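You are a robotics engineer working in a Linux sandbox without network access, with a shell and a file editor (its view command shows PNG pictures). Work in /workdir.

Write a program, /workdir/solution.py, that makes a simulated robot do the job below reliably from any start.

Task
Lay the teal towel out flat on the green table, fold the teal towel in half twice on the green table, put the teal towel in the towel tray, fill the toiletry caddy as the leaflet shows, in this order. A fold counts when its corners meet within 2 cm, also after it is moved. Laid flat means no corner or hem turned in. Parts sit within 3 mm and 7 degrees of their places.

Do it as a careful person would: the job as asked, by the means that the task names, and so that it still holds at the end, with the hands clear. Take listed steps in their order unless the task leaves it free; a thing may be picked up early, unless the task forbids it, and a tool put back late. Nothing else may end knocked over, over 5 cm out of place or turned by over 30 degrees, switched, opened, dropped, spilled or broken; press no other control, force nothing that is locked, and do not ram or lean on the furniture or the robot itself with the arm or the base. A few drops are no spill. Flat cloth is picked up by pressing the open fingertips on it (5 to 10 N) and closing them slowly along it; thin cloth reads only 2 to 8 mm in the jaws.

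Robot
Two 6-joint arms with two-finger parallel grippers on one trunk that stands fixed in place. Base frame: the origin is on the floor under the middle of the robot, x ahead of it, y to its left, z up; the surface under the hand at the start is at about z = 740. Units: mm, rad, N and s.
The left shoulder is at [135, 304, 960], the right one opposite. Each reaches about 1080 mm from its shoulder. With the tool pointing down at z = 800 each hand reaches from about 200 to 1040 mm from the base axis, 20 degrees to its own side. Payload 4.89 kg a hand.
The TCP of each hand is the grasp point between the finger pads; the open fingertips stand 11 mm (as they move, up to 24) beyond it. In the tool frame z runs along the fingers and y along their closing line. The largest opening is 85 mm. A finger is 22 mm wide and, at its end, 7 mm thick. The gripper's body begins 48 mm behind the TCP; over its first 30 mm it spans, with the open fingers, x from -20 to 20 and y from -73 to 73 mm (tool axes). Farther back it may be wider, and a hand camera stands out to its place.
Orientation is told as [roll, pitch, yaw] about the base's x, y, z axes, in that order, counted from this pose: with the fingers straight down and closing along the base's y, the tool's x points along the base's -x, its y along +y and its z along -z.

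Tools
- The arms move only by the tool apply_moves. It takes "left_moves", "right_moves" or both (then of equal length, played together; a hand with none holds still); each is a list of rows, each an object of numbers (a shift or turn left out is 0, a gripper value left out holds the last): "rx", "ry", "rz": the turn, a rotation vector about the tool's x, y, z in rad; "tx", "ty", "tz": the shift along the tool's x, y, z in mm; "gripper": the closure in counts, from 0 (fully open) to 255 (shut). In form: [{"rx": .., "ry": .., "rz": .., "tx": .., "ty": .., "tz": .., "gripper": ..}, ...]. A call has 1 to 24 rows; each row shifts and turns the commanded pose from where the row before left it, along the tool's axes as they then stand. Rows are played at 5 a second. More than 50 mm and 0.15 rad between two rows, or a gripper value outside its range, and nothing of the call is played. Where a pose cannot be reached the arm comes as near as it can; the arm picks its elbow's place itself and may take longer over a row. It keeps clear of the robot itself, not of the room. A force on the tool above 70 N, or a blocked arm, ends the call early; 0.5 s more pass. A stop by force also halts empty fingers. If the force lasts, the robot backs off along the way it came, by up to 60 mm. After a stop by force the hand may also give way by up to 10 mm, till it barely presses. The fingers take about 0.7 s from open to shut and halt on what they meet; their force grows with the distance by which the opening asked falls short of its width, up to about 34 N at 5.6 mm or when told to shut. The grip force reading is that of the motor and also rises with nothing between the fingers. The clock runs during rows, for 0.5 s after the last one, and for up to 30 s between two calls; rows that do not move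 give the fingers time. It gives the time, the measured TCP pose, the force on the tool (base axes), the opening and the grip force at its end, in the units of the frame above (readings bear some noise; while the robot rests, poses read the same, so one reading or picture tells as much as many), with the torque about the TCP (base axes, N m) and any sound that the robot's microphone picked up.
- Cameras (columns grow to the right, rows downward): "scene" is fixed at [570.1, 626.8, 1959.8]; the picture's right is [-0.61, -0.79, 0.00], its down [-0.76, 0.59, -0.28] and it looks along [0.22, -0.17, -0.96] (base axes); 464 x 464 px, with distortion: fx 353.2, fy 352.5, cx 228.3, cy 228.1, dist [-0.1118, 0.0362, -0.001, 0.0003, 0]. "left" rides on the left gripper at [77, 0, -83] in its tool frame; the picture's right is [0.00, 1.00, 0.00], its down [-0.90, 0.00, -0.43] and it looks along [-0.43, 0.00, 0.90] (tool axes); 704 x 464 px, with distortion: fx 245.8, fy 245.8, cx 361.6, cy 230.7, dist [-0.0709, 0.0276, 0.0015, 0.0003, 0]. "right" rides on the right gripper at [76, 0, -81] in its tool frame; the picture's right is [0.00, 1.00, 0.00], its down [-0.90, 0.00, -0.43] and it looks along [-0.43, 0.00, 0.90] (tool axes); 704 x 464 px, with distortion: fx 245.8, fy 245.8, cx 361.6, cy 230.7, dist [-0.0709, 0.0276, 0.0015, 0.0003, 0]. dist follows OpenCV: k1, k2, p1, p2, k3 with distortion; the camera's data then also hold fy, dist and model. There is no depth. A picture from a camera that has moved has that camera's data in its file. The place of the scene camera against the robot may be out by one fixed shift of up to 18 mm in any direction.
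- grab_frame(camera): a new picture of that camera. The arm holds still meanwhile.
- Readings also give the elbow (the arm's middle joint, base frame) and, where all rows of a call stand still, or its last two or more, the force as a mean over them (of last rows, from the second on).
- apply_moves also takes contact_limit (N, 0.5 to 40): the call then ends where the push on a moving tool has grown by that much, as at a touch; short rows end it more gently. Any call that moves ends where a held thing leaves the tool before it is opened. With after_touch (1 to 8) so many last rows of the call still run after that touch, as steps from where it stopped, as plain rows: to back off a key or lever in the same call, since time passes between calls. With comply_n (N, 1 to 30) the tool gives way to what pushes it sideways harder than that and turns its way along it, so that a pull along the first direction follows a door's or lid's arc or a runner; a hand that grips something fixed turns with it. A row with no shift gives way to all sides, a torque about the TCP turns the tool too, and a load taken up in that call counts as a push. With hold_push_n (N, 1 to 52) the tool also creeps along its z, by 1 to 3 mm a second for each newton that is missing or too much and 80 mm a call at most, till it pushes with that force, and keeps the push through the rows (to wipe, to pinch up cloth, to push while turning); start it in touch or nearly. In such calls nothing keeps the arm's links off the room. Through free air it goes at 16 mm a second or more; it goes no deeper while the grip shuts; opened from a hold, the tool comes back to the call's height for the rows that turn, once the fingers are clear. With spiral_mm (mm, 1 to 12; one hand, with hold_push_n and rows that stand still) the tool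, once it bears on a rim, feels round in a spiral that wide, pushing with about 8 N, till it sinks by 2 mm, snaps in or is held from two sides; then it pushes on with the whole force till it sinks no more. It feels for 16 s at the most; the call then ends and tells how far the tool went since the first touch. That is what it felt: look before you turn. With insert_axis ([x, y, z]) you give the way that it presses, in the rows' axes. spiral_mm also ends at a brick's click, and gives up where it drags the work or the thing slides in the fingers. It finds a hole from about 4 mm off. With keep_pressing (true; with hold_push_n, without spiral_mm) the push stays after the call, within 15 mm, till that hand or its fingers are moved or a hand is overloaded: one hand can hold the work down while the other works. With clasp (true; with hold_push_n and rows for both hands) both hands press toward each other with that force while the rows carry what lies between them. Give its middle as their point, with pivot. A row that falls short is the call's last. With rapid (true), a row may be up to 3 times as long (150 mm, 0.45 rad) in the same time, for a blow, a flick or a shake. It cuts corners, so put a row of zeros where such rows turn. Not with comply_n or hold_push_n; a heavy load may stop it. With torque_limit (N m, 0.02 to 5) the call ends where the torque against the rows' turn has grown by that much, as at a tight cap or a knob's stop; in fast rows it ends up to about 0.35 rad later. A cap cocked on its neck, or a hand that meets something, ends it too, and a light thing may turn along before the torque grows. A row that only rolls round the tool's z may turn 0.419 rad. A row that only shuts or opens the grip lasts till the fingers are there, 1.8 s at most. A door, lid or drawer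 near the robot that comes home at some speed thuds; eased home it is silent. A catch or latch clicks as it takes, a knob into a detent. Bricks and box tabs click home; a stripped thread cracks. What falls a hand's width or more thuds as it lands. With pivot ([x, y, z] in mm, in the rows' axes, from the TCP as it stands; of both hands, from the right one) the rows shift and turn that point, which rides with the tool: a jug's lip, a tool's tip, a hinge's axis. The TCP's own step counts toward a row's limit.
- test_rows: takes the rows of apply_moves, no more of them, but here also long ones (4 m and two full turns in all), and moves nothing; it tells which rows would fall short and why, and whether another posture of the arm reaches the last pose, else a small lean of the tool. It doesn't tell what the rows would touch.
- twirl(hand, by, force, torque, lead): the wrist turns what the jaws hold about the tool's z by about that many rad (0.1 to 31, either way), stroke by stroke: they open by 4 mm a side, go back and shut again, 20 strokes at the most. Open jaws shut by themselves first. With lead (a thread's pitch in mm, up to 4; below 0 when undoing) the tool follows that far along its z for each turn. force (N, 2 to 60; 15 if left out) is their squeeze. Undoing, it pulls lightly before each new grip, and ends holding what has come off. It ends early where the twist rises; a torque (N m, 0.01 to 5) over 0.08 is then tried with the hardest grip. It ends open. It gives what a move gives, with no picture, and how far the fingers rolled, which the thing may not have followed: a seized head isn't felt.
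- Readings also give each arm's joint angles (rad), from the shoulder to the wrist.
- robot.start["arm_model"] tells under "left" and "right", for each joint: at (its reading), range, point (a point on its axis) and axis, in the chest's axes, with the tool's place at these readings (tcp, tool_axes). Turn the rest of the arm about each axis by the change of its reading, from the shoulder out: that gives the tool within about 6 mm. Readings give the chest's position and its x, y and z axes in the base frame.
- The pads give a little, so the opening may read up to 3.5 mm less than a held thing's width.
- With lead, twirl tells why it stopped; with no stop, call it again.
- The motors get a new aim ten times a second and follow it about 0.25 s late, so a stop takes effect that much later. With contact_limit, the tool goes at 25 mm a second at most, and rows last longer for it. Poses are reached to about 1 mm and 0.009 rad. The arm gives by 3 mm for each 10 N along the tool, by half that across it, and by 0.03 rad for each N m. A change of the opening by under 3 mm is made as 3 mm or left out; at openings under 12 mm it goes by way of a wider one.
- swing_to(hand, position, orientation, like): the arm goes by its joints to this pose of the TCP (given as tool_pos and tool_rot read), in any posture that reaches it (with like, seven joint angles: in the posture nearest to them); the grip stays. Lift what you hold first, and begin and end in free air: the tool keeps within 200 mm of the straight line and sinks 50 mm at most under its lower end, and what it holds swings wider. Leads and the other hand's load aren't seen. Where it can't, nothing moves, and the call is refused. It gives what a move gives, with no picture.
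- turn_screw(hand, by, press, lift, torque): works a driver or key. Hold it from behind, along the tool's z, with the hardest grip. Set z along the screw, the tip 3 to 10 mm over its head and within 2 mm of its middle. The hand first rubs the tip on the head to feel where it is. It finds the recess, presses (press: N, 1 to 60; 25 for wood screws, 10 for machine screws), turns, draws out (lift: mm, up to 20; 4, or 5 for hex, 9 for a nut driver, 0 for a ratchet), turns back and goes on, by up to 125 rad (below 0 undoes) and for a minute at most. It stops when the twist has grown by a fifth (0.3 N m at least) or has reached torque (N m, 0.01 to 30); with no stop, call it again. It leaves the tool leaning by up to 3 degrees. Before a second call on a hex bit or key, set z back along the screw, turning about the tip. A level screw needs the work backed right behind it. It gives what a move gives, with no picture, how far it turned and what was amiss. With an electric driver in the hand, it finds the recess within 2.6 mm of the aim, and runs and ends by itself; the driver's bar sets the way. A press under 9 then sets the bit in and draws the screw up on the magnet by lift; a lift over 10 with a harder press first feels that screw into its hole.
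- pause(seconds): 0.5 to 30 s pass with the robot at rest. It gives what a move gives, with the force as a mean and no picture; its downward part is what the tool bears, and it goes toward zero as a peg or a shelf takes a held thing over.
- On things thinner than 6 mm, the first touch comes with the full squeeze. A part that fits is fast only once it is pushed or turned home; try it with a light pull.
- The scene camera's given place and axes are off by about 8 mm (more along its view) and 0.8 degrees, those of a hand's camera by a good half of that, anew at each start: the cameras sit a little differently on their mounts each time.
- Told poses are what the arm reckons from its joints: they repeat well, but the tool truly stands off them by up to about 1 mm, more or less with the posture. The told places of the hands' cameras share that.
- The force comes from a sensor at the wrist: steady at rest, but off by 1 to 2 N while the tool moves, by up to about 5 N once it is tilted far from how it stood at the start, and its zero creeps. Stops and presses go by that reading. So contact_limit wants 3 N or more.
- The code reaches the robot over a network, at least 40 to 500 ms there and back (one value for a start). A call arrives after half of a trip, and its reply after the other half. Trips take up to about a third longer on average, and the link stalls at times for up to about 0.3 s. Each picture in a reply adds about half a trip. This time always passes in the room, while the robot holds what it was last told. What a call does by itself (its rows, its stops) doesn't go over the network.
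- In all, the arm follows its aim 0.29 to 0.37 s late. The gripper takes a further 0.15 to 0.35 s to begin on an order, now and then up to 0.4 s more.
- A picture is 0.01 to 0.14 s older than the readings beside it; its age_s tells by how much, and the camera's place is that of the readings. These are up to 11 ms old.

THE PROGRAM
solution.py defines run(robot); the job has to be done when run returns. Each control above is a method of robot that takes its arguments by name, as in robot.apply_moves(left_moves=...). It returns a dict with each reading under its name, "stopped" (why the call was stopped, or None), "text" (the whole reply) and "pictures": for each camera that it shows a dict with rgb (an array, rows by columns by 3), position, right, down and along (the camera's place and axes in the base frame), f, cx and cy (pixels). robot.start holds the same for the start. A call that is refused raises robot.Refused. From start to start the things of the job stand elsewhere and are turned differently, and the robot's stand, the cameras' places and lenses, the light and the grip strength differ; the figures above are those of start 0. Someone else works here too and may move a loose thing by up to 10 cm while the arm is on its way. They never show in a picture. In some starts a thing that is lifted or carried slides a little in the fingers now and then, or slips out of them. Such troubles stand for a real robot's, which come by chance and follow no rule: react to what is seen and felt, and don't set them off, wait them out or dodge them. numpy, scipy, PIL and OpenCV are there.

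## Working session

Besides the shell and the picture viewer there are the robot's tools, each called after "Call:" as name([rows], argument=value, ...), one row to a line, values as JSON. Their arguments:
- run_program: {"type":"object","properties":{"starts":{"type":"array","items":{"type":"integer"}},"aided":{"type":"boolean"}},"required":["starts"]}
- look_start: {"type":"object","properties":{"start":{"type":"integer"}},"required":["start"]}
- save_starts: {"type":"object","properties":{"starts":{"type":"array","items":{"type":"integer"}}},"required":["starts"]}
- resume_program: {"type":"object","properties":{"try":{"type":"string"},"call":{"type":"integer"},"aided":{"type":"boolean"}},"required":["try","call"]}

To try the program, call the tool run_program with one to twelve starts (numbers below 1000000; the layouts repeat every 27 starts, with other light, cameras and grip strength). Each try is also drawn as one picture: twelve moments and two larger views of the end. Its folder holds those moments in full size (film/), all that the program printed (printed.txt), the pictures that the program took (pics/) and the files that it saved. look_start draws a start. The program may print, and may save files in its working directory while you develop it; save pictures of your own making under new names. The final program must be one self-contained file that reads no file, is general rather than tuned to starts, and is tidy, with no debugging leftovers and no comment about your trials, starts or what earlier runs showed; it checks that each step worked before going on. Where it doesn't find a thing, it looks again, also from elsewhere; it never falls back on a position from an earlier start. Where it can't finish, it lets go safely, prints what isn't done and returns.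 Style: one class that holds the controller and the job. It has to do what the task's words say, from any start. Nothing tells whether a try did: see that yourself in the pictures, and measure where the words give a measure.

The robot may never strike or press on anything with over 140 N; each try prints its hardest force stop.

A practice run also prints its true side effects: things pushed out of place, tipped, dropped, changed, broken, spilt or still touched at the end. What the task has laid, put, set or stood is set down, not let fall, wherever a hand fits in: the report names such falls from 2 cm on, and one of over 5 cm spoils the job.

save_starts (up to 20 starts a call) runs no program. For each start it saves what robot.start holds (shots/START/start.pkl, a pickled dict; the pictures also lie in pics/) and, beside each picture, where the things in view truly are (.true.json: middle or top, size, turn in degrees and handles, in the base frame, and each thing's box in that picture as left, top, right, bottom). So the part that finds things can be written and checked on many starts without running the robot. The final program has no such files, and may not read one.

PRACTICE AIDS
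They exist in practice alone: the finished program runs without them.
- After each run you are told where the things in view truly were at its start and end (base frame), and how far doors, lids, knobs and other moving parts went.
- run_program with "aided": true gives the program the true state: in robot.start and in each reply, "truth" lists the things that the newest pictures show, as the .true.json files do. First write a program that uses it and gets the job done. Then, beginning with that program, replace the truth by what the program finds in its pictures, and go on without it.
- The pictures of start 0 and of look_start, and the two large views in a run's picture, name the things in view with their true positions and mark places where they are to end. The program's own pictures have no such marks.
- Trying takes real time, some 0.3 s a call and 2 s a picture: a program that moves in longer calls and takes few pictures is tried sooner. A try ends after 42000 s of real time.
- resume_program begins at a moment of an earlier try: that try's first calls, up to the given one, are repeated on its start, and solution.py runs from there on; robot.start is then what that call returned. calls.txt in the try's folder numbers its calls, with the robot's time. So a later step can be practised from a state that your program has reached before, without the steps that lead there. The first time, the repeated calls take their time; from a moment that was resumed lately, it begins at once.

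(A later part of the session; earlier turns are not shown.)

```bash
cd /workdir; sed -n 271,520p src/30_towel.py; cat src/35_job.py
```

```text
        self.let_go(HANDS, 35)

    def first_grip(self, shape, skip):
        """A pose for pinching up a crumpled towel: inside a sharp corner if there is room, else well inside its rim."""
        rim = (shape.line + .45 * (shape.line.mean(0) - shape.line))[::20]
        points = [corner.point + 44 * corner.inward for corner in sorted(shape.corners, key=lambda corner: corner.flaw) if corner.flaw < 12]
        points += sorted(rim, key=lambda point: -norm(point - rim.mean(0)))
        points = [point for point in points if point[1] > 30 and cv2.pointPolygonTest(np.float32(shape.line), point.tolist(), True) > 16]
        poses = []
        for point in points:
            rolls = [0] + [PI / 2, -PI / 2, PI] * (not self.strain('left', point, 915))
            options = (outward('left', self.world(point), 0, roll) for roll in rolls if not self.strain('left', point, 1050))
            poses += itertools.islice(filter(self.fits, options), 1)
        if poses:
            return poses[skip % len(poses)]
        return outward('left', self.world(min(points or rim, key=lambda point: norm(point - (0, 200)))))

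    def tail_pose(self, tip, lean=1.3, roll=0.0):
        return {'right': outward('right', tip, lean, roll)}

    def find_tail(self, centre):
        """The lowest tip of the towel that hangs near a point in the air, from two pictures; None if it is not seen."""
        ahead = raised(unit(azimuth('right', centre)), 0)
        aside = np.cross(UP, ahead)
        curtain = centre + grid(0, 200, 1.5) @ np.array([aside, UP])
        rays = []
        for side in (-60, 60):
            self.move(self.tail_pose(centre - 230 * ahead + side * aside, 1.45, .2), opening=85, rest=5)
            view = self.look('right')
            rays.append([(view['position'], tip) for tip in lowest_tips(sample(view, view['tint'], curtain)[..., 0] < -.125, curtain)])
        crossings = [crossing(*pair) for pair in itertools.product(*rays)]
        return min(crossings, key=lambda found: found[0][2] + 5 * found[1] + .5 * norm((found[0] - centre)[:2]), default=[None])[0]

    def take_tail(self):
        """With the right hand, clamp the lowest point of the towel that hangs from the left: that is one of its corners."""
        height, depth = 290, 4
        for _ in range(4):
            tail = self.find_tail(self.world(self.tip('left')[:2], height))
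            if tail is None or tail[2] < self.table_z + 150:
                height = 690 - height
                continue
            ahead = raised(unit(azimuth('right', tail)), 0)
            self.move(self.tail_pose(tail - 80 * ahead + 10 * UP), self.tail_pose(tail + 16 * ahead + depth * UP), step=25)
            self.set_fingers(['right'], 0)
            if self.has_cloth('right'):
                return
            height, depth = tail[2] - self.table_z + 70, depth + 7
        raise RuntimeError("the towel's lowest corner was not caught")

    def open_out(self, shape, attempt):
        """Get hold of a diagonal and draw the two corners that hang below it onto the table; go on with one of them."""
        self.pinch({'left': self.first_grip(shape, attempt)}, 50, heap=55)
        end = np.array([self.flat_spot()[0] + 35, 360, -.35])
        hang = np.array([end[0] + 100, 200])
        hang[0] -= self.strain('right', hang, 1030)
        start = self.tip('left')[:2]
        self.carry(*({'left': outward('left', self.world(*station))}
                     for station in ((start, 130), ((start + hang) / 2, 420), (hang, 580), (hang, 690))), step=35)
        self.take_tail()

        def held(back, height, width):
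            return {'right': outward('right', self.world(placed(end, (0, -back)), height), .2),
                    'left': outward('left', self.world(placed(end, (width, -back)), height))}

        self.carry(held(250, 420, self.span() - 30), held(250, 380, self.span() - 30), step=25, rest=4)
        width = self.tauten('left', held(250, 380, 500)) - 12
        self.carry(*(held(back, height, width) for back, height in ((250, 370), (250, 290), (200, 230), (70, 115), (0, 55))), step=25)
        self.let_go(['left'])
        self.take_flap()

    def take_flap(self):
        """With the left hand, take the corner that shares a short edge with the right hand's; then spread the towel.

        The right hand may hold its corner either way round. It ends turned halfway, so that no hem is wrapped round it.
        """
        right = self.tip('right')[:2]
        shape = trace(share(self.overview(right + (95, -255), 300, 40), ['teal'], self.world(MAP, 3)) > .55)
        corners = [corner for corner in (shape.corners if shape else [])
                   if corner.flaw < 14 and 225 < norm(corner.point - right) < 295 and (right - corner.point)[1] > 150]
        if not corners:
            return self.let_go(['right'])
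        corner = min(corners, key=lambda corner: corner.point[0] + 5 * corner.flaw)
        turn = bearing(corner.inward) - PI / 4
        left = corner.point + turned((10, INSET), turn)
        grip = self.square(right, left, 0, PI / 2 - turn)['left']
        if not self.fits(grip, 3):
            raise RuntimeError('there is no room for taking the corner')
        self.pinch({'left': grip})
        width = min(self.span(), 225)

        def held(offset, height, back):
            return {'right': outward('right', self.world(right + offset, height), .3, PI / 2 - back),
                    'left': self.square(right, right + offset + width * unit(-back), height, back)['left']}

        self.carry({'left': self.square(right, left, 70, PI / 2 - turn)['left'], 'right': self.pose('right')},
                   held((20, -10), 200, .42 * PI), held((25, -70), 380, .2 * PI), held((20, -220), 460, 0), step=30, rest=0)
        self.spread()

    # ------------------------------------------------------------ folding

    def lower_edge(self, expected, layers):
        """The corner toward u of the edge that lies on the table, and that edge's turn, as a spot."""
        corner, shape = self.corner_near([self.look()], expected[:2], 60, layers)
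        offsets = turned(shape.line - corner.point, -expected[2])
        edge = shape.line[(offsets[:, 0] < -10) & (offsets[:, 0] > -200) & (np.abs(offsets[:, 1]) < 20)]
        return np.r_[corner.point, (bearing(straight_line(edge[edge[:, 0].argsort()])[1]) + expected[2]) / 2]

    def fold_across(self, end):
        """First fold: take the near corners, draw the towel over the table's edge and bring them back onto its far end."""
        spot = self.fold_spot()
        width = self.take_end(*end)
        held = self.drape(spot, width)
        self.carry(held(285, 200), held(250, 175), held(215, 165), step=25, rest=2)
        spot = self.lower_edge(np.r_[placed(spot, (TOWEL_WIDTH, 0)), spot[2] + .02], 1)
        self.carry(*(self.square(*placed(spot, [(-15 - width, y - 4), (-12, y)]), height, -spot[2])
                     for y, height in ((211, 159), (137, 149), (80, 106), (45, 64), (26, 24))), step=20, rest=2)
        self.let_go(HANDS)
        return placed(spot, (-TOWEL_WIDTH / 2, TOWEL_LENGTH / 4))

    def slide(self, point, offset, opening=70):
        """Press lightly on something low at a point of the table, and slide it by an offset."""
        tip = self.world(point)
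        yaw = self.heading + PI / 2 + PI * (not self.can_turn_to(tip[:2], self.heading + PI / 2))
        self.go(*aim('left', tip + 110 * UP, yaw, 0), opening=opening, rest=0)
        self.go(*aim('left', tip + 38 * UP, yaw, 0), step=25)
        self.go(*aim('left', tip - 12 * UP, yaw, 0), step=4, contact_limit=3.5, rest=0)
        self.shift(['left'], self.world(offset) - self.world((0, 0)), step=12, hold_push_n=3, rest=2)
        self.shift(['left'], 90 * UP, step=25, rest=0)

    def sideways(self, point, height, degrees, lean, opening=0):
        """The left hand pointing along a direction of the table, one finger under the other, the lower one's tip at a point."""
        toward = self.heading - math.radians(degrees)
        axes = attitude(toward + PI / 2, lean * unit(toward))
        return {'left': (self.world(point, height) - axes @ (0, -math.copysign(opening / 2, axes[2, 1]), fingertip(opening)), axes)}

    def clamp(self, point, degrees, lean, run):
        """Clamp cloth that overhangs the table. The lower finger comes from below and stays still, so as not to rub it."""
        start = point - run * unit(math.radians(degrees))
        if not (self.move(self.sideways(start, 110, degrees, .9, 85), self.sideways(start, -32, degrees, 1.2, 85), opening=85, rest=0)
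                and self.move(*(self.sideways(point, height, degrees, lean, 85) for height in (-32, -3)), step=15)):
            raise RuntimeError('an arm was held up')
        for opening in (68, 48, 28, 0):
            self.move(self.sideways(point, 0, degrees, lean, max(opening, 8)), opening=opening)

    def take_side(self, shape):
        """Take the side edge of the once folded towel.

        A pinch would shift the loose corners against each other, so they are slid over the table's edge and clamped.
        """
        near, far, other, _ = (corner.point for corner in self.rectangle(shape))
        hem = shape.line[np.abs(shape.line[:, 0] - near[0] - 25) < 20, 1].min()
        offsets = np.array([(u, -OVERHANG - hem) for u in range(-30, 60, 2)])
        offset = offsets[(self.ease_of_side_grip(far + offsets + (12, -33)) - np.abs(offsets[:, 0]) / 5).argmax()]
        self.slide((near + other) / 2 + (0, 65), offset)
        corner, shape = self.corner_near(self.overview(far + offset + (50, -110), 270, 30), far + offset, 30, 2)
        side = shape.line[(np.abs(shape.line[:, 0] - corner.point[0]) < 40) & (np.abs(shape.line[:, 1] - 20) < 15)].mean(0)
        spot = np.r_[corner.point, bearing(corner.point - side) - PI / 2]
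        back = (spot[1] + 4) / math.cos(spot[2]) + 22 * math.tan(spot[2])
        if not 12 < far[1] - hem - back < 34:
            raise RuntimeError('the towel did not slide as far as it should')
        grip = placed(spot, (22, -back))
        degrees = next(degrees for degrees in range(85, 180)
                       if self.strain('left', grip - 266 * unit(math.radians(degrees)), NEAREST_WRIST))
        self.clamp(grip, degrees, 1.33, 34)
        pose = outward('right', self.world(placed(spot, (12, -33)), 6), .22, PI / 2 - .1)
        self.pinch({'right': pose}, 40, creep=5 * (norm(pose[1][:2, 2]) > .25))
        if self.opening('left') < 4 or self.opening('right') < 5:
            raise RuntimeError('the fingers caught only one layer')

    def fold_along(self, shape):
        """Second fold: take the side edge, turn the towel in the air, draw it over the table's edge and fold it."""
        u = self.lane_edge(215) + 36
        u -= self.strain('right', (u + 30, 90), 1060)
        self.take_side(shape)
        right = self.tip('right')[:2]
        width = self.span() - 3

        def held(at, height, back=0.0, degrees=140, lean=.7, nearer=0, lower=0):
            left = at + turned((math.sqrt(width ** 2 - nearer ** 2 - lower ** 2), -nearer), -back)
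            return {'right': self.square(at, left, height, back, .3)['right'], **self.sideways(left, height - lower, degrees, lean)}

        clear = right[0] + 75 - self.strain('right', right + (75, 0), 1045)
        self.carry(held(right + (30, 0), 70, PI / 2, 88, 1.15), step=20, rest=0)
        self.carry(held((clear, right[1]), 200, .45 * PI, 97, 1.0), held((clear, right[1] - 40), 305, .3 * PI, 120, .9),
                   held((u, -45), 310, 0, 150, .9, lower=20), step=30, rest=4)
        self.carry(*(held((u, v), height, nearer=nearer, lower=20 - nearer)
                     for v, height, nearer in ((-45, 230, 0), (45, 215, 2), (115, 195, 5), (255, 120, 14), (200, 112, 12))),
                   held((u, 158), 110, 0, 148, .75, 10, 6), step=22, rest=2)
        spot = np.array([u + width + 20, 48, 0])
        for arc in (((110, 104, 148, .75, 8), (70, 79, 155, .8, 9), (46, 53, 162, .85, 10)), ((33, 32, 165, .85, 12),)):
            spot = self.lower_edge(spot, 2)
            self.carry(*(held(placed(spot, (-17 - width, y)), height, -spot[2], degrees, lean, nearer)
                         for y, height, degrees, lean, nearer in arc), step=20, rest=2)
        self.set_fingers(['left'], 30)
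        self.shift(['left'], -60 * self.pose('left')[1][:, 2] - 12 * UP, step=15, rest=0)
        self.let_go(HANDS)
        return placed(spot, (-TOWEL_LENGTH / 4, TOWEL_WIDTH / 4))

    # ------------------------------------------------------------ into the tray

    def find_tray(self):
        """The tray's middle and its turn, counted so that its short side runs about along u; None if it is not seen."""
        colours = set(PALETTE) - {'table', 'grey'}
        for centre in ((300, 210), (380, 210), (300, 120), (300, 320)):
            views = self.overview(np.array(centre), 380)
            low, high = (share(views, colours, self.world(MAP, height)) > .5 for height in (0, TRAY_HEIGHT))
            patch = largest(ndimage.binary_opening(low & high & (MAP[..., 0] > 0) & (np.abs(MAP[..., 1] - 250) < 246), iterations=3))
            if patch.any():
                middle, sides, degrees = cv2.minAreaRect(MAP[patch].astype(np.float32))
                if norm(np.sort(sides) - TRAY_INSIDE - 12) < 20:
                    return np.r_[middle, wrap(math.radians(degrees + 90 * (sides[0] > sides[1])), PI)]
        return None

    def take_stack(self, shape, degrees):
        """Slide the folded towel's loose corners over the table's edge, clamp them from a direction and lift the towel."""
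        corner = self.rectangle(shape)[2].point
        self.slide(corner + (-95, 65), (0, -39 - corner[1]))
        corner = self.corner_near(self.overview(corner * (1, 0) + (-40, 0), 240, 30), (corner[0], -36), 50, 2)[0].point
        if not -50 < corner[1] < -27:
            raise RuntimeError('the towel did not slide as far as it should')
        grip = np.array([corner[0] - 32, -2.5 + 11 * math.cos(math.radians(degrees))])
        self.clamp(grip, degrees, 1.2, 55)
        self.carry(*(self.sideways(grip + ahead * unit(2.4), height, degrees, 1.2)
                     for ahead, height in ((5, 40), (25, 90), (65, 165), (80, 245))), step=20)

    def put_in_tray(self, shape):
        """Lay the folded towel into the tray, on a curve that draws first its long and then its short edge straight."""
        tray = self.find_tray()
        if tray is None:
            raise RuntimeError('the towel tray was not found')

        def held(x, y, height, lean=1.2, back=0, opening=0):
            point = placed(tray, (x - 97, y - 128) + (54 - back) * unit(math.radians(slant)))
            return self.sideways(point, height, math.degrees(tray[2]) + slant, lean, opening)

        for slant in range(58, 34, -2):
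            if (posture('left', *held(56, 155, 200)['left'])[0] < MAX_STRETCH
                    or tray[2] + math.radians(slant) < self.heading - azimuth('left', self.world(tray[:2])) + .15):
                break
        self.take_stack(shape, 90 + slant)
        self.carry(held(12, 70, 235), held(12, 70, 228), step=30, rest=6)
        self.carry(*(held(*station) for station in (
            (33, 112, 228), (54, 155, 224), (56, 155, 195), (66, 130, 160), (76, 100, 130), (78, 66, 103),
            (62, 35, 78), (32, 12, 58, 1.1), (0, 0, 44, 1.05))), step=49, rest=2)
        for release in ((40, 1.05, 0, 40), (26, .85, 8, 45), (16, .6, 18, 50), (18, .4, 40, 60), (26, .3, 52, 60), (110, .3, 58, 60)):
            self.move(held(0, 0, *release), opening=release[3], step=14)
        return tray[:2]

    # ------------------------------------------------------------ the towel's part of the job

    def lies_in_tray(self, shape):
        tray = self.find_tray()
        return tray is not None and outside(turned(shape.line - tray[:2], -tray[2]), TRAY_INSIDE).max() < 6

    def do_towel(self, rounds=40):
        """Look at the towel and take the step that its state calls for, till it lies folded in the tray.

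        A poor fold is made anew; each time, the next one is judged a little less strictly.
        """
        folds, lays, mishaps, slack = 0, 0, 0, 6.0
        for _ in range(rounds):
            shape = self.see_towel(*self.towel_view)
            self.towel_view = WHOLE_LANE
            stowed = folds == 2 and shape.line[:, 0].max() > 200
            if folds and not self.is_folded(shape, folds, slack + 10 * stowed):
                shape = self.see_towel(shape.line.mean(0), 330, 2 * folds + stowed)
                if not self.is_folded(shape, folds, slack + 10 * stowed):
                    folds, slack = 0, slack + 1
                    continue
            if stowed and self.lies_in_tray(shape):
                return
            end = self.free_end(shape)
            if stowed or mishaps > 2:
                folds, end = 0, None
            try:
                if folds == 2:
                    self.towel_view = self.put_in_tray(shape), 300, 5
                elif folds == 1:
                    self.towel_view, folds = (self.fold_along(shape), 260, 4), 2
                elif end and self.is_flat(shape):
                    self.towel_view, folds, lays = (self.fold_across(end), 330, 2), 1, 0
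                elif end and lays < 3:
                    lays += 1
                    self.spread(self.take_end(*end))
                else:
                    lays = 0
                    self.open_out(shape, mishaps)
                mishaps = 0
            except RuntimeError as mishap:
                print(f'Trying again: {mishap}.')
                mishaps += 1
                self.put_down()
        raise RuntimeError('the towel does not lie folded in its tray')
```

```bash
cd /workdir; cat dev/mock.py; cat dev/mk.py dev/build.sh; cat dev/tail1.py dev/tail2.py; cat dev/r4.py; cat /tmp/ed.py /tmp/k.py
```

```text
import sys,os; sys.path.insert(0,'/workdir'); sys.path.insert(0,'/workdir/dev'); os.chdir('/tmp')
import solution as S
from solution import *
import builtins; print=builtins.print
from vis import truth
import inspect as I
class Mock:
    Refused=Exception
    def __init__(s):
        s.P={'left':[np.array([450.,510,1090]),TOOL_DOWN.copy(),85],'right':[np.array([440.,-420,1070]),attitude(1.5),85]}; s.t=0; s.start=s.read(); s.seen=set()
    def read(s):
        r={'stopped':None,'time':s.t,'text':''}
        for h,(p,R,o) in s.P.items():
            r[h+'_tool_pos']=p.tolist(); r[h+'_tool_rot']=Rotation.from_matrix(R@TOOL_DOWN).as_euler('xyz').tolist(); r[h+'_opening']=o; r[h+'_force']=[0,0,0]; r[h+'_gripper_force']=20
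        return r
    def apply_moves(s,**k):
        for h in HANDS:
            for row in k.get(h+'_moves',[]):
                p,R,o=s.P[h]; t=np.array([row.get(a,0) for a in('tx','ty','tz')]); r=np.array([row.get(a,0) for a in('rx','ry','rz')])
                assert norm(t)<=50*(3 if k.get('rapid') else 1) and norm(r)<=.15,(t,r)
                p=p+R@t; R=R@Rotation.from_rotvec(r).as_matrix()
                if k.get('contact_limit') and p[2]+24*R[2,2]<742 and abs(R[2,2])>.7: p=p+(0,0,742-p[2]-24*R[2,2])
                if 'gripper' in row: assert 0<=row['gripper']<=255; o=max(85-row['gripper']/3,8)
                s.P[h]=[p,R,o]; st,_,w=posture(h,p,R)
                if st>817 or abs(w)>2.97 or st<170:
                    f=[(x.function,x.lineno) for x in I.stack() if x.filename.endswith('solution.py') and x.function not in('call','play','move','carry','go','shift')][:2]
                    if (h,str(f)) not in s.seen: s.seen.add((h,str(f))); print('   reach',h,int(st),round(w,2),f,K.on_table(p).round(),int(p[2]-740))
        s.t+=.2*max(len(v) for a,v in k.items() if a.endswith('moves'))+.8
        return s.read()
def rect(u,v,a,b): return trace(outside(MAP-(u+a/2,v+b/2),(a,b))<0)
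for i in map(int,sys.argv[1:]):
    T=truth(i); K=k=Housekeeper(Mock()); k.heading=PI/4; k.origin=np.array(T['green table']['top'][:2])-421*unit(-PI/4)
    def box(t,size): return outside(turned(k.world(MAP)[...,:2]-t.get('top',t.get('centre'))[:2],-math.radians(t['yaw'])),size)<0
    taken=box(T['towel tray inside'],(240,300))|box(T['toiletries board'],(220,345))|box(T['toiletry caddy'],(200,122))|(MAP[...,1]>550)
    k.clearance=MAP_PITCH*(ndimage.distance_transform_edt(~taken)-ndimage.distance_transform_edt(taken)); c=T['toiletry caddy']; k.caddy=np.r_[c['centre'][:2],769,math.radians(c['yaw'])]
    k.last_seen={p:(np.r_[T[n]['centre'][:2],T[n]['foot_top_z'][1],math.radians(T[n]['yaw'])],False) for p,n in zip(PARTS,NAMES.values())}
    k.look=lambda c='left':None
    fs=k.flat_spot(); fo=k.fold_spot(); print(i,'flat',fs*[1,1,57.3],'fold',fo*[1,1,57.3])
    k.look=lambda c='left',load=None:{'position':k.pose(c)[0]+k.pose(c)[1]@(77,0,-83),'tint':None}
    S.share=lambda v,c,p:(norm(p[...,:2]-p[0,len(p[0])//2,:2])<15).astype(float)
    k.variant=i%6; real_trace=S.trace
    def fake_trace(m):
        if I.stack()[1].function!='lay_tail': return real_trace(m)
        return Shape(None,[Corner(np.array([k.lane_edge(100)+20,105.]),unit(.6),3)],1)
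    S.trace=fake_trace
    for h in ('right','left'):
        c=T['toiletry caddy']; k.look_at(k.world((-330,270)),330,PI/2,hand=h)
        for turn,lean in ((2.5,0),(.5,0),(.5,.5),(-1.3,.5),(-1.7,0)): k.look_at(np.r_[c['centre'][:2],769],210,turn,lean,h)
        k.park(h)
    def near(views,point,within,layers=1):
        if within==100: s=rect(point[0],point[1],200,100); return k.rectangle(s)[0],s
        if within==30: s=rect(point[0],point[1]-203,295,203); return k.rectangle(s)[1],s
        s=rect(point[0]-200,point[1],200,100); return k.rectangle(s)[2],s
    k.corner_near=near
    t=T['towel tray inside']; k.find_tray=lambda:np.r_[k.overview(np.array((300,210)),380) and k.on_table(np.array(t['top'])),math.radians(wrap(45-t['yaw'],180))]
    def srect(sp,a,b): return trace(outside(turned(MAP-placed(sp,(a/2,b/2)),-sp[2]),(a,b))<0)
    k.overview(np.array((-20,230)))
    print('   grips',''.join('-' if g is None else 'B' if abs(posture('right',*g)[2])<1.5 else 't' for g in [k.corner_grip('right',Corner(np.array([u,v]),unit(a),3),PI/4) for u,v,a in [(u,v,a) for u in(-195,-170,-145,-120) for v in (60,105,150) for a in(.2,.7)]])); k.open_out(rect(-80,125,200,150),0); k.withdraw(); k.overview(np.array((-20,230)))
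    s=srect(fs,295,410); e=k.free_end(s); k.spread(k.take_end(*e)); k.withdraw(); k.overview(np.array((-20,230)))
    print('   lane',k.lane_edge(100),k.lane_edge(215),'room',k.room(s.line).min().round(),k.room(srect(fo,295,205).line).min().round()); assert k.is_flat(s)
    b=k.fold_across(e); k.withdraw(); k.overview(b,330)
    b=k.fold_along(srect(fo,295,205)); k.withdraw(); k.overview(b,260)
    k.overview(k.put_in_tray(rect(b[0]-102,b[1]-74,205,147)),300)
    k.pinch({'left':outward('left',k.world((0,200)))}); k.go(*outward('left',k.world((-80,200),640))); k.put_down()
    c=T['toiletry caddy']; k.caddy=np.r_[c['centre'][:2],769,math.radians(c['yaw'])]; k.holds=lambda w:True
    k.park('right'); k.circle(k.world((-480,150))[:2],4)
    for a in np.arange(0,6.28,.8):
        k.last_seen[PARTS[0]]=0; k.stand_up(PARTS[0],np.r_[k.world((-485,45),15),a],[])
    print('   time',int(k.robot.t)); S.trace=real_trace
import sys,pickle
# usage: mk.py LIMIT start:variant ...   0 towel only, 1 forced redo after fold 2, 2 forced redo after stow, 3 with caddy
key=lambda n: round(sum(pickle.load(open(f'/workdir/shots/{n}/start.pkl','rb'))['left_tool_pos']),1)
var={key(a.split(':')[0]):int(a.split(':')[1]) for a in sys.argv[2:]}
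open('/workdir/dev/r4.py','w').write(f'''def run(robot):
    k=DevT(Spy(robot)); v=next((v for c,v in {var}.items() if abs(sum(robot.start['left_tool_pos'])-c)<.4),0); k.forced=2*(v in(1,2)); k.late=v==2; k.limit={sys.argv[1]}; k.setup()
    try:
        k.do_towel(); print('RESULT towel done t%d'%k.robot.time)
        if v==3: k.do_caddy()
    except RuntimeError as e: print('FAILED',e)
    k.clear_away()
''')
#!/bin/bash
cd /workdir; cat src/[0-8]*.py dev/tail1.py dev/tail2.py dev/$1.py > solution.py; python3 -m py_compile solution.py; python3 -m pyflakes solution.py 2>/dev/null


# ======================= dev harness
import builtins
def print(*a):
    with open('log.txt','a') as f: builtins.print(*a,file=f)
    if str(a[0]).startswith(('RESULT','FAILED','Trying')): builtins.print(*a)
np.set_printoptions(precision=1,suppress=True,linewidth=200)
NAMES=dict(zip([p.name for p in PARTS],['shampoo bottle','conditioner bottle','shower gel bottle','body lotion bottle','lip balm tin','cotton bud pot','soap dish','pot lid','lavender soap']))
class Spy:
    def __init__(s,r): s.r=r; s.start=r.start; s.truth={t['name']:t for t in r.start.get('truth') or []}; s.Refused=r.Refused; s.n=0; s.pics=0; s.was={}; s.watch=True; s.hard=''; s.time=0
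    def __getattr__(s,name):
        def call(**kw):
            r=getattr(s.r,name)(**kw); s.n+=1; s.time=r.get('time',s.time)
            for t in r.get('truth') or []:
                s.truth[t['name']]=t
                if s.watch and t['name']!='teal towel' and ('centre' in t or 'top' in t):
                    t=dict(t,centre=t.get('centre',t.get('top')))
                    o=s.was.setdefault(t['name'],t)
                    if norm(np.subtract(t['centre'],o['centre']))>3: print('RESULT MOVED #%d'%s.n,t['name'],np.subtract(t['centre'],o['centre']).round().tolist()); s.was[t['name']]=t
            if 'left_tool_pos' in r:
                extra=[l for l in r['text'].split('chest axes')[-1].split('\n')[1:] if l and 'changed by as much' not in l and 'stops so far' not in l]
                extra+=[l for l in r['text'].split('\n') if 'out of reach' in l]
                hard=[l for l in extra if 'hardest press' in l]; extra=[l for l in extra if 'hardest press' not in l]
                if hard and hard[0]!=s.hard: s.hard=hard[0]; print('RESULT #%d'%s.n,hard[0])
                if extra or (r['stopped'] and not kw.get('contact_limit')): print('    #%d'%s.n,str(r['stopped'])[:70],'|',' | '.join(extra)[:260])
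            return r
        return call
_fit=fit_outline; LASTFIT=[None]
def fit_outline(*a,**k):
    r=_fit(*a,**k); LASTFIT[0]=r; return r
class Dev(Housekeeper):
    def T(s,n): return s.robot.truth.get(NAMES.get(n,n))
    def say(s,*a): print('#%d t%d'%(s.robot.n,s.robot.time),*a)
    def inspect(s,part):
        r=super().inspect(part); t=s.T(part.name)
        s.say('inspect',part.name,r[0],'lying' if r[1] else '', (np.r_[r[0][:2]-t['centre'][:2],r[0][2]-t['foot_top_z'][1]],t['yaw'],t['tilt']) if t else ''); return r
    def take(s,part,pose,yaw):
        r=super().take(part,pose,yaw); s.say(' take',r,'check',LASTFIT[0][0][:2]-pose[:2],'%.2f'%LASTFIT[0][1],'at',s.pose('left')[0]-pose[:3],'open',s.opening('left'),s.reading['left_gripper_force']); return r
    def settle(s,point,axes,drop):
        n=s.robot.n; super().settle(point,axes,drop); p,R=s.pose('left'); s.say('  settle',s.robot.n-n,point-p-drop*R[:,2])
    def track_caddy(s,views):
        old=s.caddy.copy(); r=super().track_caddy(views); s.say('  caddy',r,'%.2f'%LASTFIT[0][1],(s.caddy-old)*[1,1,1,57.3]); return r
    def seat(s,part,axes,drop,offset):
        r=super().seat(part,axes,drop,offset); p,R=s.pose('left')
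        s.say(' seat',r,'foot over caddy top %.1f'%(p[2]-drop-s.caddy[2]),'xy',(p+drop*R[:,2])[:2]-s.place_of(part),'F',s.reading['left_force'],'open',s.opening('left')); return r
    def report(s):
        c=s.T('toiletry caddy')
        if not c: return
        a=math.radians(c['yaw']); print('caddy',c['centre'],c['yaw'],c['tilt'])
        for p in PARTS:
            t=s.T(p.name); print('  %-15s'%p.name,turned(np.subtract(t['centre'][:2],c['centre'][:2]),-a)-p.place,t['foot_top_z'],'yaw',wrap(t['yaw']-c['yaw'],360),'tilt',t['tilt'])
def fmt(a): return '('+','.join('%d'%round(x) for x in np.ravel(a))+')'
class DevT(Dev):
    def tw(s,tag):
        t=s.T('teal towel')
        if not t: return s.say(tag)
        K=np.array(t['own_corners']); Q=np.c_[s.on_table(K),K[:,2]-740]
        s.say(tag,' '.join(fmt(q) for q in Q),'open',t['lies_open'],'top',int(t['top_z']-740))
        return Q
    def see_towel(s,*a,**k):
        if s.robot.time>s.limit and a[2]==1: raise RuntimeError('time')
        r=super().see_towel(*a,**k); s.save(); s.tw('SEE'); print('      area %.3f'%(r.area/295/410),'box',fmt(np.sort(cv2.minAreaRect(r.line.astype(np.float32))[1])),'room %d'%s.room(r.line).min(),' '.join(fmt(c.point)+'f%.0f'%c.flaw for c in r.corners)); return r
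    def corner_near(s,views,point,*a):
        try: r=super().corner_near(views,point,*a)
        finally: s.tw('NEAR '+fmt(point))
        print('      found',r[0].point,'f%.0f'%r[0].flaw); return r
    def pinch(s,poses,*a,**k):
        try: super().pinch(poses,*a,**k)
        finally: s.say('pinch',*[h[0]+fmt(s.tip(h))+' o%.1f'%s.opening(h) for h in poses],'|',*['x%d l%.2f'%(wrap(math.degrees(s.heading-bearing(p[1][:,0])),360),norm(p[1][:2,2])) for p in poses.values()])
    def carry(s,*st,**k):
        try: super().carry(*st,**k)
        finally:
            e={h:s.pose(h)[0]-st[-1][h][0] for h in st[-1]}
            s.tw(' carry '+' '.join(h[0]+fmt(s.tip(h))+(' OFF'+fmt(e[h]) if norm(e[h])>6 else '')+(' F%d'%norm(s.reading[h+'_force']) if norm(s.reading[h+'_force'])>6 else '') for h in st[0])+' |')
    def find_tail(s,*a):
        r=super().find_tail(*a); K=np.array(s.T('teal towel')['own_corners']); K=K[K[:,2].argmin()]
        s.tw('tailseen '+('None' if r is None else fmt(np.r_[s.on_table(r),r[2]-740])+' err'+fmt(np.r_[s.on_table(r)-s.on_table(K),r[2]-K[2]]))+' |'); return r
    def take_tail(s):
        super().take_tail(); K=np.array(s.T('teal towel')['own_corners']); d=lambda h:np.sort(norm(np.c_[s.on_table(K),K[:,2]-740]-s.tip(h)))
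        s.say('tail r%s o%.1f'%(fmt(s.tip('right')),s.opening('right')),'R to corners',fmt(d('right')),'L',fmt(d('left')))
    def take_stack(s,*a):
        super().take_stack(*a); s.gap('lifted D%d'%a[1],2)
    def do_caddy(s):
        s.robot.watch=False; super().do_caddy()
    def calibrate(s,h):
        super().calibrate(h); s.say('cal',h,s.caddy*[1,1,1,57.3],s.mount[h]*[1,1,1,57.3,57.3,57.3],'%.2f'%LASTFIT[0][1])
    def save(s):
        import pickle,zlib
        open('state.bin','wb').write(zlib.compress(pickle.dumps({k:({PARTS.index(p):x for p,x in v.items()} if k=='last_seen' else v) for k,v in s.__dict__.items() if k in('mount','tints','table_z','origin','heading','board','caddy','last_seen')})))
    def load(s,blob):
        import pickle,zlib,base64
        s.__dict__.update(pickle.loads(zlib.decompress(base64.b64decode(blob)))); s.last_seen={PARTS[i]:x for i,x in s.last_seen.items()}
    def slide(s,*a):
        s.tw(' preslide'); super().slide(*a); s.tw(' slid')
    def lower_edge(s,*a):
        r=super().lower_edge(*a); s.say('  lower',r*[1,1,57.3]); return r
    def take_side(s,*a):
        r=super().take_side(*a); s.tw(' side inset %.0f l%s o%.1f'%(0,fmt(s.tip('left')),s.opening('left'))); return r
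    def label_facing(s,part,pose,views):
        r=super().label_facing(part,pose,views); t=s.T(part.name); s.say('  label err',t and '%.0f'%wrap(math.degrees(r)+90-t['yaw'],360)); return r
    def misplaced(s):
        r=super().misplaced(); print('RESULT misplaced',[p.name for p in r],'t%d'%s.robot.time); s.report(); return r
    def let_go(s,*a):
        super().let_go(*a); s.tw(' letgo')
    def flat_spot(s):
        r=super().flat_spot(); s.say('  flatspot',r*[1,1,57.3]); return r
    def fold_spot(s):
        r=super().fold_spot(); s.say('  foldspot',r*[1,1,57.3]); return r
    def find_tray(s):
        r=super().find_tray(); t=s.T('towel tray inside'); s.say('tray',r if r is None else r*[1,1,57.3],t and (s.on_table(np.array(t['top'])),wrap(math.degrees(s.heading)-t['yaw'],180))); return r
    def gap(s,tag,pairs):
        Q=s.tw(tag)
        if Q is None: return
        if pairs==1:
            m=min(([(0,1),(3,2)],[(0,3),(1,2)]),key=lambda m:sum(norm(Q[i,:2]-Q[j,:2]) for i,j in m))
            out=sorted((Q[i,0],(Q[i]-Q[j])[:2]*np.sign(Q[i,2]-Q[j,2])) for i,j in m)
            print('RESULT',tag,'top-bottom',[o[1].round() .tolist() for o in out])
        else:
            Q=Q[Q[:,2].argsort()]; print('RESULT',tag,'max %.0f'%max(norm(a[:2]-b[:2]) for a in Q for b in Q),' '.join(fmt(q-Q[0]) for q in Q[1:]))
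    def drape(s,*a):
        h=super().drape(*a); s.say('  drape',{n:np.round(c.cell_contents,1).tolist() for n,c in zip(h.__code__.co_freevars,h.__closure__) if n in('lead','width','roll')}); return h
    def is_flat(s,shape):
        r=super().is_flat(shape)
        if r: print('RESULT flat t%d'%s.robot.time)
        return r
    forced=0; late=False; limit=1e9
    def is_folded(s,shape,folds,slack):
        r=super().is_folded(shape,folds,slack); s.gap('fold%d%s %s box%s t%d'%(folds,'T'*(slack>15),r,fmt(np.sort(cv2.minAreaRect(shape.line.astype(np.float32))[1])),s.robot.time),folds)
        if folds==2 and s.forced and (slack>15)==s.late:
            s.forced-=1; r=False
        return r
    def tauten(s,*a):
        b=s.span(); r=super().tauten(*a); s.tw(' tauten %.0f -> %.0f'%(b,r)); return r
    def nudge(s,part,pose):
        print('RESULT nudge',part.name); super().nudge(part,pose); s.say(' nudged by',s.last_seen[part][0]-pose)
    def face_label(s,part):
        n=s.robot.n; s.say('face',part.name); super().face_label(part)
        t,c=s.T(part.name),s.T('toiletry caddy')
        print(('RESULT ' if s.robot.n-n>12 else '')+'faced',part.name,s.robot.n-n,'yaw',wrap(t['yaw']-c['yaw'],360))
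    def setup(k):
        k.get_bearings()
        t=k.T('green table'); k.say('table',k.on_table(np.array(t['top'])),'%.2f'%math.degrees(k.heading),'z %.1f'%k.table_z)
        k.say('parts',len(k.last_seen))
def run(robot):
    k=DevT(Spy(robot)); v=next((v for c,v in {2059.0: 1, 2103.2: 2, 2081.0: 7, 1858.9: 3, 1995.2: 4, 2044.1: 0, 1973.3: 5, 2067.0: 6, 2121.0: 4, 1826.3: 1, 1961.3: 7, 2145.9: 2}.items() if abs(sum(robot.start['left_tool_pos'])-c)<.4),0); k.variant=v%4; k.forced=v//4*2; k.setup()
    try:
        k.do_towel(12+v//4*4); print('RESULT towel done t%d'%k.robot.time)
        if v<4: k.do_caddy()
    except RuntimeError as e: print('FAILED',e)
    k.clear_away()
import re
def sub(f,a,b,n=1):
    p='/workdir/src/'+f; s=open(p).read(); assert s.count(a)>=1,(f,a); open(p,'w').write(s.replace(a,b) if n==0 else s.replace(a,b,n))
def between(f,a,z,b):
    p='/workdir/src/'+f; s=open(p).read(); i=s.index(a); j=s.index(z,i) if z else len(s); open(p,'w').write(s[:i]+b+s[j:])
import glob,pickle,zlib
src=''.join(open(f).read() for f in sorted(glob.glob('/workdir/src/[0-8]*.py')))
exec(src)
np.set_printoptions(precision=2,suppress=True,linewidth=200)
class R0: start={}
def K(run):
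    k=Housekeeper(R0); k.__dict__.update(pickle.loads(zlib.decompress(open(f'/workdir/runs/{run}/state.bin','rb').read()))); k.last_seen={PARTS[i]:x for i,x in k.last_seen.items()}; return k
import json
def things(n):
    out={}
    for f in glob.glob(f'/workdir/shots/{n}/pics/*.true.json'):
        d=json.load(open(f))
        for t in (d if isinstance(d,list) else d.get('things',d)): out[t['name']]=t
    return out
def KS(n):
    T=things(n); k=Housekeeper(R0); t=T['green table']; k.heading=wrap(math.radians(t['yaw']),PI); k.origin=np.array(t['top'][:2])-unit(k.heading-PI/2)*420
    t=T['towel tray inside']; k.tray=np.r_[k.on_table(np.array(t['top'])),wrap(k.heading-math.radians(t['yaw']),PI)]; return k
```

```bash
cd /workdir; cat src/40_caddy.py src/90_run.py
```

```text
    # ------------------------------------------------------------ finding toiletries

    def find_part(self, views, part, centre, half, in_caddy=False):
        """A loose part's top as x, y, z, yaw and whether it lies on its side; None if it is not in the views."""
        pitch = 2.0 if half > 60 else 1.0
        cells = grid(centre, half, pitch)
        free = (self.on_table(cells)[..., 1] > 0) & (self.on_table(cells)[..., 1] < 520)
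        for other in self.seated:
            free &= norm(cells - self.place_of(other)) > other.top[0] / 2 + 8
        over_caddy = outside(turned(cells - self.caddy[:2], -self.caddy[3]), CADDY_SIZE) < 0
        bases = [(self.table_z + BOARD_HEIGHT, ~over_caddy), (self.table_z, ~over_caddy)]
        bases += [(self.caddy[2], over_caddy), (self.caddy[2] - POCKET_DEPTH, over_caddy)] * in_caddy
        shapes = [(part.height, part.top, False)] + [(BOTTLE_WIDTH / 2, (BOTTLE_BODY, BOTTLE_WIDTH), True)] * (part in BOTTLES)
        best = .15, None
        for (base, region), (height, size, lying) in itertools.product(bases, shapes):
            score, yaws = match(self.part_area(views, part, raised(cells, base + height), lying), size, pitch)
            score *= free & region
            for _ in range(2):
                cell = np.unravel_index(score.argmax(), score.shape)
                if score[cell] < best[0]:
                    break
                guess = np.r_[cells[cell], base + height, yaws[cell]]
                fitted, agreement = fit_outline(views, flat_model(*outline(size)), guess, (4, 4, .15, .1), (pitch + .7, 1.5, 1),
                                                far_side=not lying)
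                merit = score[cell] * agreement / (1 + ((fitted[2] - guess[2]) / 4) ** 2)
                if agreement > .4 and merit > best[0]:
                    best = merit, (np.r_[fitted[:2], guess[2], fitted[3]], lying)
                score[norm(cells - cells[cell]) < 25] = 0
        return best[1]

    @staticmethod
    def part_area(views, part, points, lying):
        """How much a level grid of points looks like the top of a part."""
        pitch = points[0, 1, 0] - points[0, 0, 0]
        if part in BOTTLES and not lying:
            shoulder = cv2.GaussianBlur(share(views, [part.colour], points - 20 * UP), (0, 0), 10 / pitch)
            return share(views, ['white'], points) * np.minimum(5 * shoulder, 1)
        area = share(views, [part.colour], points)
        if lying or part.colour == 'terracotta':
            area = cv2.morphologyEx(area, cv2.MORPH_CLOSE, cv2.getStructuringElement(cv2.MORPH_ELLIPSE, (int(36 / pitch) | 1,) * 2))
        return area

    def place_of(self, part):
        return self.caddy[:2] + turned(part.place, self.caddy[3])

    def survey(self, attempt=0):
        """Look over the board from three sides and note where the loose parts are; later attempts look wider."""
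        self.rise()
        views = [self.look_at(self.world(self.board + np.multiply(offset, 1 + attempt / 2)), 320, turn)
                 for offset, turn in (((0, -50), -1.2), ((0, 0), .3), ((-60, 20), 1.9), ((110, 0), 1.0))[:3 + (attempt > 0)]]
        self.track_caddy(views)
        self.last_seen = {}
        for part in PARTS:
            found = part not in self.seated and self.find_part(views, part, self.world(self.board)[:2], 330 + 50 * attempt, attempt > 1)
            if found:
                self.last_seen[part] = found

    def rise(self, height=150):
        climb = self.table_z + height - self.pose('left')[0][2]
        if climb > 0:
            self.shift(['left'], climb * UP, rest=0)

    def circle(self, xy, count, height=150):
        """Pictures with the upright, open hand over one point, at evenly spread turns of the wrist."""
        self.rise(height)
        position = raised(xy, self.table_z + height)
        first = math.copysign(PI - PI / count, posture('left', *self.pose('left'))[2])
        views = []
        for turn in np.linspace(first, -first, count):
            self.go(position, attitude(posture('left', position, TOOL_DOWN)[1] + turn), opening=85, rest=2)
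            views.append(self.look())
        return views

    def inspect(self, part):
        """Find a part and look at it from all round; gives its pose, whether it lies, and the views."""
        for attempt in range(5):
            if part not in self.last_seen:
                self.survey(attempt)
            if part not in self.last_seen:
                continue
            pose, _ = self.last_seen.pop(part)
            views = self.circle(pose[:2], 4 if part in BOTTLES else 3)
            found = self.find_part(views, part, pose[:2], 50, attempt > 1)
            if found:
                self.last_seen[part] = found
                if norm(found[0][:2] - pose[:2]) < 15:
                    return (*found, views)
        raise RuntimeError(f'the {part.name} was not found')

    @staticmethod
    def label_facing(part, pose, views):
        """The bearing of the pale label on a standing bottle."""
        around = np.radians(np.arange(360))
        heights = pose[2] - part.height + np.r_[24:42:2, 12:18:2, 48:54:2]
        surface = raised(np.tile(pose[:2] + BOTTLE_WIDTH / 2 * unit(around), (len(heights), 1, 1)), heights[:, None])
        pale, weights = [], []
        for view in views:
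            tint = sample(view, view['tint'], surface)[..., :2]
            pale.append(norm(tint[:9].mean(0) - tint[9:].mean(0)))
            weights.append(np.maximum(np.cos(around - bearing(view['position'] - pose[:3])) - .45, 1e-3) ** 2 * np.isfinite(pale[-1]))
        pale = (np.nan_to_num(pale) * weights).sum(0) / (np.sum(weights, 0) + 1e-9)
        beyond = np.abs(wrap(around[:, None] - around)) - LABEL_HALF_ANGLE
        return around[(-np.sign(beyond) * (np.exp(-(beyond / .15) ** 2) + .1) @ pale).argmax()]

    # ------------------------------------------------------------ handling toiletries

    def gap_to_others(self, part, points, height):
        """The least gap between points and the things other than a part that reach over a height."""
        gaps = [outside(turned(points - at[:2], -at[3]), (90, 30) if lying else other.foot or other.top).min()
                for other, (at, lying) in self.last_seen.items() if other is not part and at[2] + 15 * lying > height]
        gaps += [norm(points - self.place_of(other)).min() - other.top[0] / 2 for other in self.seated]
        if self.caddy[2] > height:
            gaps.append(outside(turned(points - self.caddy[:2], -self.caddy[3]), CADDY_SIZE).min())
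        return min(gaps + [200])

    def free_place(self, part):
        """A clear place on the near part of the table, to stand a part on."""
        places = [(u, v) for u in range(-140, 0, 20) for v in (100, 150)]
        return self.world(max(places, key=lambda place: min(
            self.room(np.array(place)), self.gap_to_others(part, self.world([place])[:, :2], 0), 100) - place[1] / 10))[:2]

    def choose_yaws(self, part, pose, facing):
        """The room for the fingers, the tool's yaw for taking a part, and its yaw against the caddy for setting it down."""
        fingers = np.array([(x, y * (part.top[0] / 2 + 15)) for x in (-11, 0, 11) for y in (-1, 1)])
        plans = []
        for pick in (pose[3] + np.array([PI / 2, -PI / 2]) if len(part.top) == 2 else np.arange(0, 2 * PI, PI / 12)):
            room = min(self.gap_to_others(part, pose[:2] + turned(fingers, pick), pose[2] - part.hold - 3), 12)
            if facing is None:
                puts = [PI / 2, -PI / 2] + [PI / 2 - .3, PI / 2 + .3] * (len(part.top) == 1)
            else:
                puts = [pick - facing - PI / 2]
            for put in puts:
                if self.can_turn_to(pose[:2], pick) and self.can_turn_to(self.place_of(part), self.caddy[3] + put):
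                    plans.append((room - abs(wrap(put - PI / 2)) - .2 * abs(wrap(self.caddy[3] + put - pick)), room, pick, put))
        return max(plans)[1:]

    def settle(self, point, axes, drop):
        """Bring the point that lies a drop below the TCP to a place, as nearly as the arm can."""
        for _ in range(3):
            self.go(point - drop * axes[:, 2], axes, step=20, rest=2)
            position, now = self.pose('left')
            if norm((point - position - drop * now[:, 2])[:2]) < .35:
                break

    def take(self, part, pose, yaw):
        """Grip a standing part by its top; False if it has moved meanwhile or is not held."""
        axes, width = attitude(yaw), part.top[0]
        self.go(raised(pose[:2], self.pose('left')[0][2]), axes, opening=width + 14, rest=0)
        self.settle(pose[:3] + 14 * UP, axes, fingertip(width))
        again, agreement = fit_outline([self.look()], flat_model(*outline(part.top)), pose, (4, 4, .1, .1), (2, 1.2), far_side=True)
        if agreement < .35 or norm(again[:2] - pose[:2]) > 2.5:
            return False
        if not self.shift(['left'], -(14 + part.hold) * UP, step=5, contact_limit=6):
            return False
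        self.set_fingers(['left'], width - 5)
        return self.holds(width)

    def holds(self, width):
        return width - 4 < self.opening('left') < width + 3 and self.reading['left_gripper_force'] > 5

    def release(self, width):
        self.set_fingers(['left'], min(width + 9, 85))
        self.shift(['left'], -22 * self.pose('left')[1][:, 2], step=8, rest=0)

    def seat(self, part, axes, drop, offset):
        """Lower a held part into its place; True if it went all the way.

        Feeling round shakes the caddy, so it is kept for a part that a straight push does not bring in.
        """
        floor = self.caddy[2] - POCKET_DEPTH + part.seat

        def short():
            return self.pose('left')[0][2] - drop - floor > 3

        self.settle(raised(self.place_of(part), floor + 16) - offset * axes[:, 0], axes, drop)
        self.shift(['left'], -18 * UP, step=2, contact_limit=4)
        for search in ({}, {'spiral_mm': 3}):
            if short() and self.holds(part.top[0]):
                self.play({'left': [{}] * 5}, hold_push_n=8, **search)
        return not short()

    def nudge(self, part, pose):
        """Slide a low part to where the fingers have more room beside it, without pushing it off the board."""
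        rim = pose[:2] + turned(outline(part.top)[0], pose[3])
        on_board = pose[2] > self.table_z + part.height + BOARD_HEIGHT / 2

        def merit(offset):
            gaps = [self.gap_to_others(part, rim + way * offset, 0) for way in (.3, .6, 1)]
            overhang = on_board * max(self.room(self.on_table(rim + offset)).max(), 0)
            return 3 * min(*gaps, 0) + min(gaps[-1], 25) + self.choose_yaws(part, pose + np.r_[offset, 0, 0], None)[0] - 3 * overhang

        offset = max((length * unit(way) for length in (25, 40) for way in np.arange(0, 2 * PI, PI / 12)), key=merit)
        self.slide(self.on_table(pose), self.on_table(pose[:2] + offset) - self.on_table(pose), 8)
        self.last_seen[part] = pose + np.r_[offset, 0, 0], False

    def put_in(self, part, attempt):
        """One try at moving a part to its place in the caddy; what does not go in is stood on the table."""
        pose, lying, views = self.inspect(part)
        if lying:
            return self.stand_up(part, pose, views)
        room, pick, put = self.choose_yaws(part, pose, self.label_facing(part, pose, views) if part in BOTTLES else None)
        if part.height < 25 and (room < 1.5 and attempt % 3 < 2 or attempt == 4):
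            return self.nudge(part, pose)
        width = part.top[0]
        del self.last_seen[part]
        if not self.take(part, pose, pick):
            return self.release(width + 7)
        position = self.pose('left')[0]
        drop, offset = position[2] - pose[2] + part.height, (pose[:3] - position) @ attitude(pick)[:, 0]
        height = self.table_z + 106 + drop
        self.go(raised(pose[:2], height), attitude(pick), step=25, rest=0)
        for aside in ((0, 0), (0, -30)):
            if not self.holds(width):
                break
            self.go(raised(self.place_of(part) + turned(aside, self.caddy[3]), height), attitude(self.caddy[3] + put), step=30, rest=2)
            if self.track_caddy([self.look(load=part)]) and self.holds(width):
                self.go(raised(self.place_of(part), height), attitude(self.caddy[3] + put), rest=0)
                if self.seat(part, attitude(self.caddy[3] + put), drop, offset):
                    self.seated.add(part)
                    return self.release(width)
                self.rise(height - self.table_z)
        if self.holds(width):
            place = self.free_place(part)
            self.set_down(place, self.pose('left')[1], drop * UP)
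            self.last_seen[part] = np.r_[place, self.table_z + part.height, pose[3]], False
        self.release(width + 7)

    def set_down(self, xy, axes, over_foot):
        """Stand the held part on the table; over_foot leads from its foot to the TCP."""
        position = raised(xy, self.table_z) + over_foot
        self.move({'left': (position + 110 * UP, axes)}, {'left': (position + 14 * UP, axes)}, step=25)
        self.shift(['left'], -20 * UP, step=2, contact_limit=3.5)

    def stand_up(self, part, pose, views):
        """Take a lying bottle across its body and stand it on the table, the hand level and beyond the table's edge."""
        del self.last_seen[part]
        ends = [grid(pose[:2] + side * (BOTTLE_BODY / 2 + 8) * unit(pose[3]), 5, 1) for side in (1, -1)]
        cap = pose[3] + PI * np.argmax([share(views, ['white'], raised(end, pose[2] + 5)).mean() for end in ends])
        cap += next(aside for aside in (0, .1, -.1, .2, -.2, .3, -.3) if self.can_turn_to(pose[:2], cap + aside + PI))
        axes = attitude(cap + PI, -.15 * unit(cap))
        middle = pose[:3] + raised(8 * unit(cap), 0)
        self.go(middle - 110 * axes[:, 2], axes, opening=56, rest=0)
        self.go(middle - 50 * axes[:, 2], axes)
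        if self.go(middle - 14 * axes[:, 2], axes, step=5, contact_limit=6):
            self.set_fingers(['left'], BOTTLE_WIDTH - 5)
            self.rise(170)
        if not self.holds(BOTTLE_WIDTH):
            return self.release(47)
        place, toward = self.free_place(part), self.heading - PI / 2
        self.go(raised(place, self.table_z + 170), attitude(toward + PI), step=30, rest=0)
        axes = attitude(toward + PI, (PI / 2 - .15) * unit(toward))
        self.set_down(place, axes, (BOTTLE_BODY / 2 + 8) * UP - 14 * axes[:, 2])
        self.release(47)
        self.move({'left': (raised(place - 60 * unit(toward), self.table_z + 130), axes)},
                  {'left': (raised(place, self.table_z + 170), attitude(toward + PI))}, step=25, rest=0)
        self.last_seen[part] = np.r_[place, self.table_z + part.height, 0], False

    # ------------------------------------------------------------ the caddy's part of the job

    def find_seated(self, part, views):
        """The x, y, z, yaw of a part's top if it is to be seen in its place, else None."""
        expected = np.r_[self.place_of(part), self.caddy[2] - POCKET_DEPTH + part.seat + part.height, self.caddy[3]]
        fitted, agreement = fit_outline(views, flat_model(*outline(part.top)), expected, (4, 4, 1, .1), (2, 1.2), far_side=True)
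        if agreement < .3 or norm(fitted[:2] - expected[:2]) > 4 or abs(fitted[2] - expected[2]) > 5:
            return None
        return np.r_[fitted[:2], expected[2], fitted[3]]

    def face_label(self, part):
        """Look at a seated bottle's label and turn the bottle till it faces the caddy's front."""
        for _ in range(4):
            views = self.circle(self.place_of(part), 4)
            self.track_caddy(views)
            pose = self.find_seated(part, views)
            askew = 0 if pose is None else wrap(self.caddy[3] - PI / 2 - self.label_facing(part, pose, views))
            if abs(askew) < .06:
                return
            askew = np.clip(askew, -.8, .8)
            yaw = self.caddy[3] + PI / 2
            yaw += PI * (not all(self.can_turn_to(pose[:2], yaw + turn) for turn in np.linspace(-askew, askew, 5) / 2))
            if self.take(part, pose, yaw - askew / 2):
                self.go(self.pose('left')[0] + 2 * UP, attitude(yaw + askew / 2), rest=2)
                self.shift(['left'], -2 * UP)
            self.release(part.top[0])

    def misplaced(self):
        """The parts that are not to be seen in their places; the pot is judged by its lid, the dish by its soap."""
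        views = self.circle(self.caddy[:2], 4, 190)
        self.track_caddy(views)
        return {part for part in self.seated if self.find_seated(part, views) is None
                and not any(other.place == part.place and other.seat > part.seat for other in self.seated)}

    def do_caddy(self):
        """Put the parts in, in the leaflet's order, till all are seen in their places."""
        self.park('right')
        self.survey()
        for _ in range(3):
            for part in (part for part in PARTS if part not in self.seated):
                for attempt in range(8):
                    if part not in self.seated:
                        self.put_in(part, attempt)
                if part not in self.seated:
                    raise RuntimeError(f'the {part.name} did not go into its place')
                if part in BOTTLES:
                    self.face_label(part)
            self.seated -= self.misplaced()
            if len(self.seated) == len(PARTS):
                return
        raise RuntimeError('not all toiletries are in their places')

    # ------------------------------------------------------------ the whole job

    def get_bearings(self):
        self.board = self.table_patch(self.find_table(), -1)
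        self.calibrate('right')
        self.park('right')
        self.calibrate('left')
        self.find_edge()
        self.survey()

    def clear_away(self):
        """Set down what the hands still hold and take them back."""
        if self.heading is not None and any(map(self.has_cloth, HANDS)):
            self.put_down()
        elif self.reading['left_gripper_force'] > 5 and self.opening('left') < 62:
            self.shift(['left'], (self.table_z - self.pose('left')[0][2]) * UP, step=5, contact_limit=4)
            self.release(self.opening('left'))
        for hand in HANDS:
            self.park(hand)

    def work(self):
        steps = [('finding the table and the caddy', self.get_bearings),
                 ('laying out, folding and putting away the towel', self.do_towel),
                 ('filling the caddy', self.do_caddy)]
        try:
            while steps:
                steps[0][1]()
                steps.pop(0)
        except (RuntimeError, ValueError, self.robot.Refused) as failure:
            print(f'Stopped: {failure}. Not done:', '; '.join(name for name, _ in steps))
        self.clear_away()


def run(robot):
    Housekeeper(robot).work()
```

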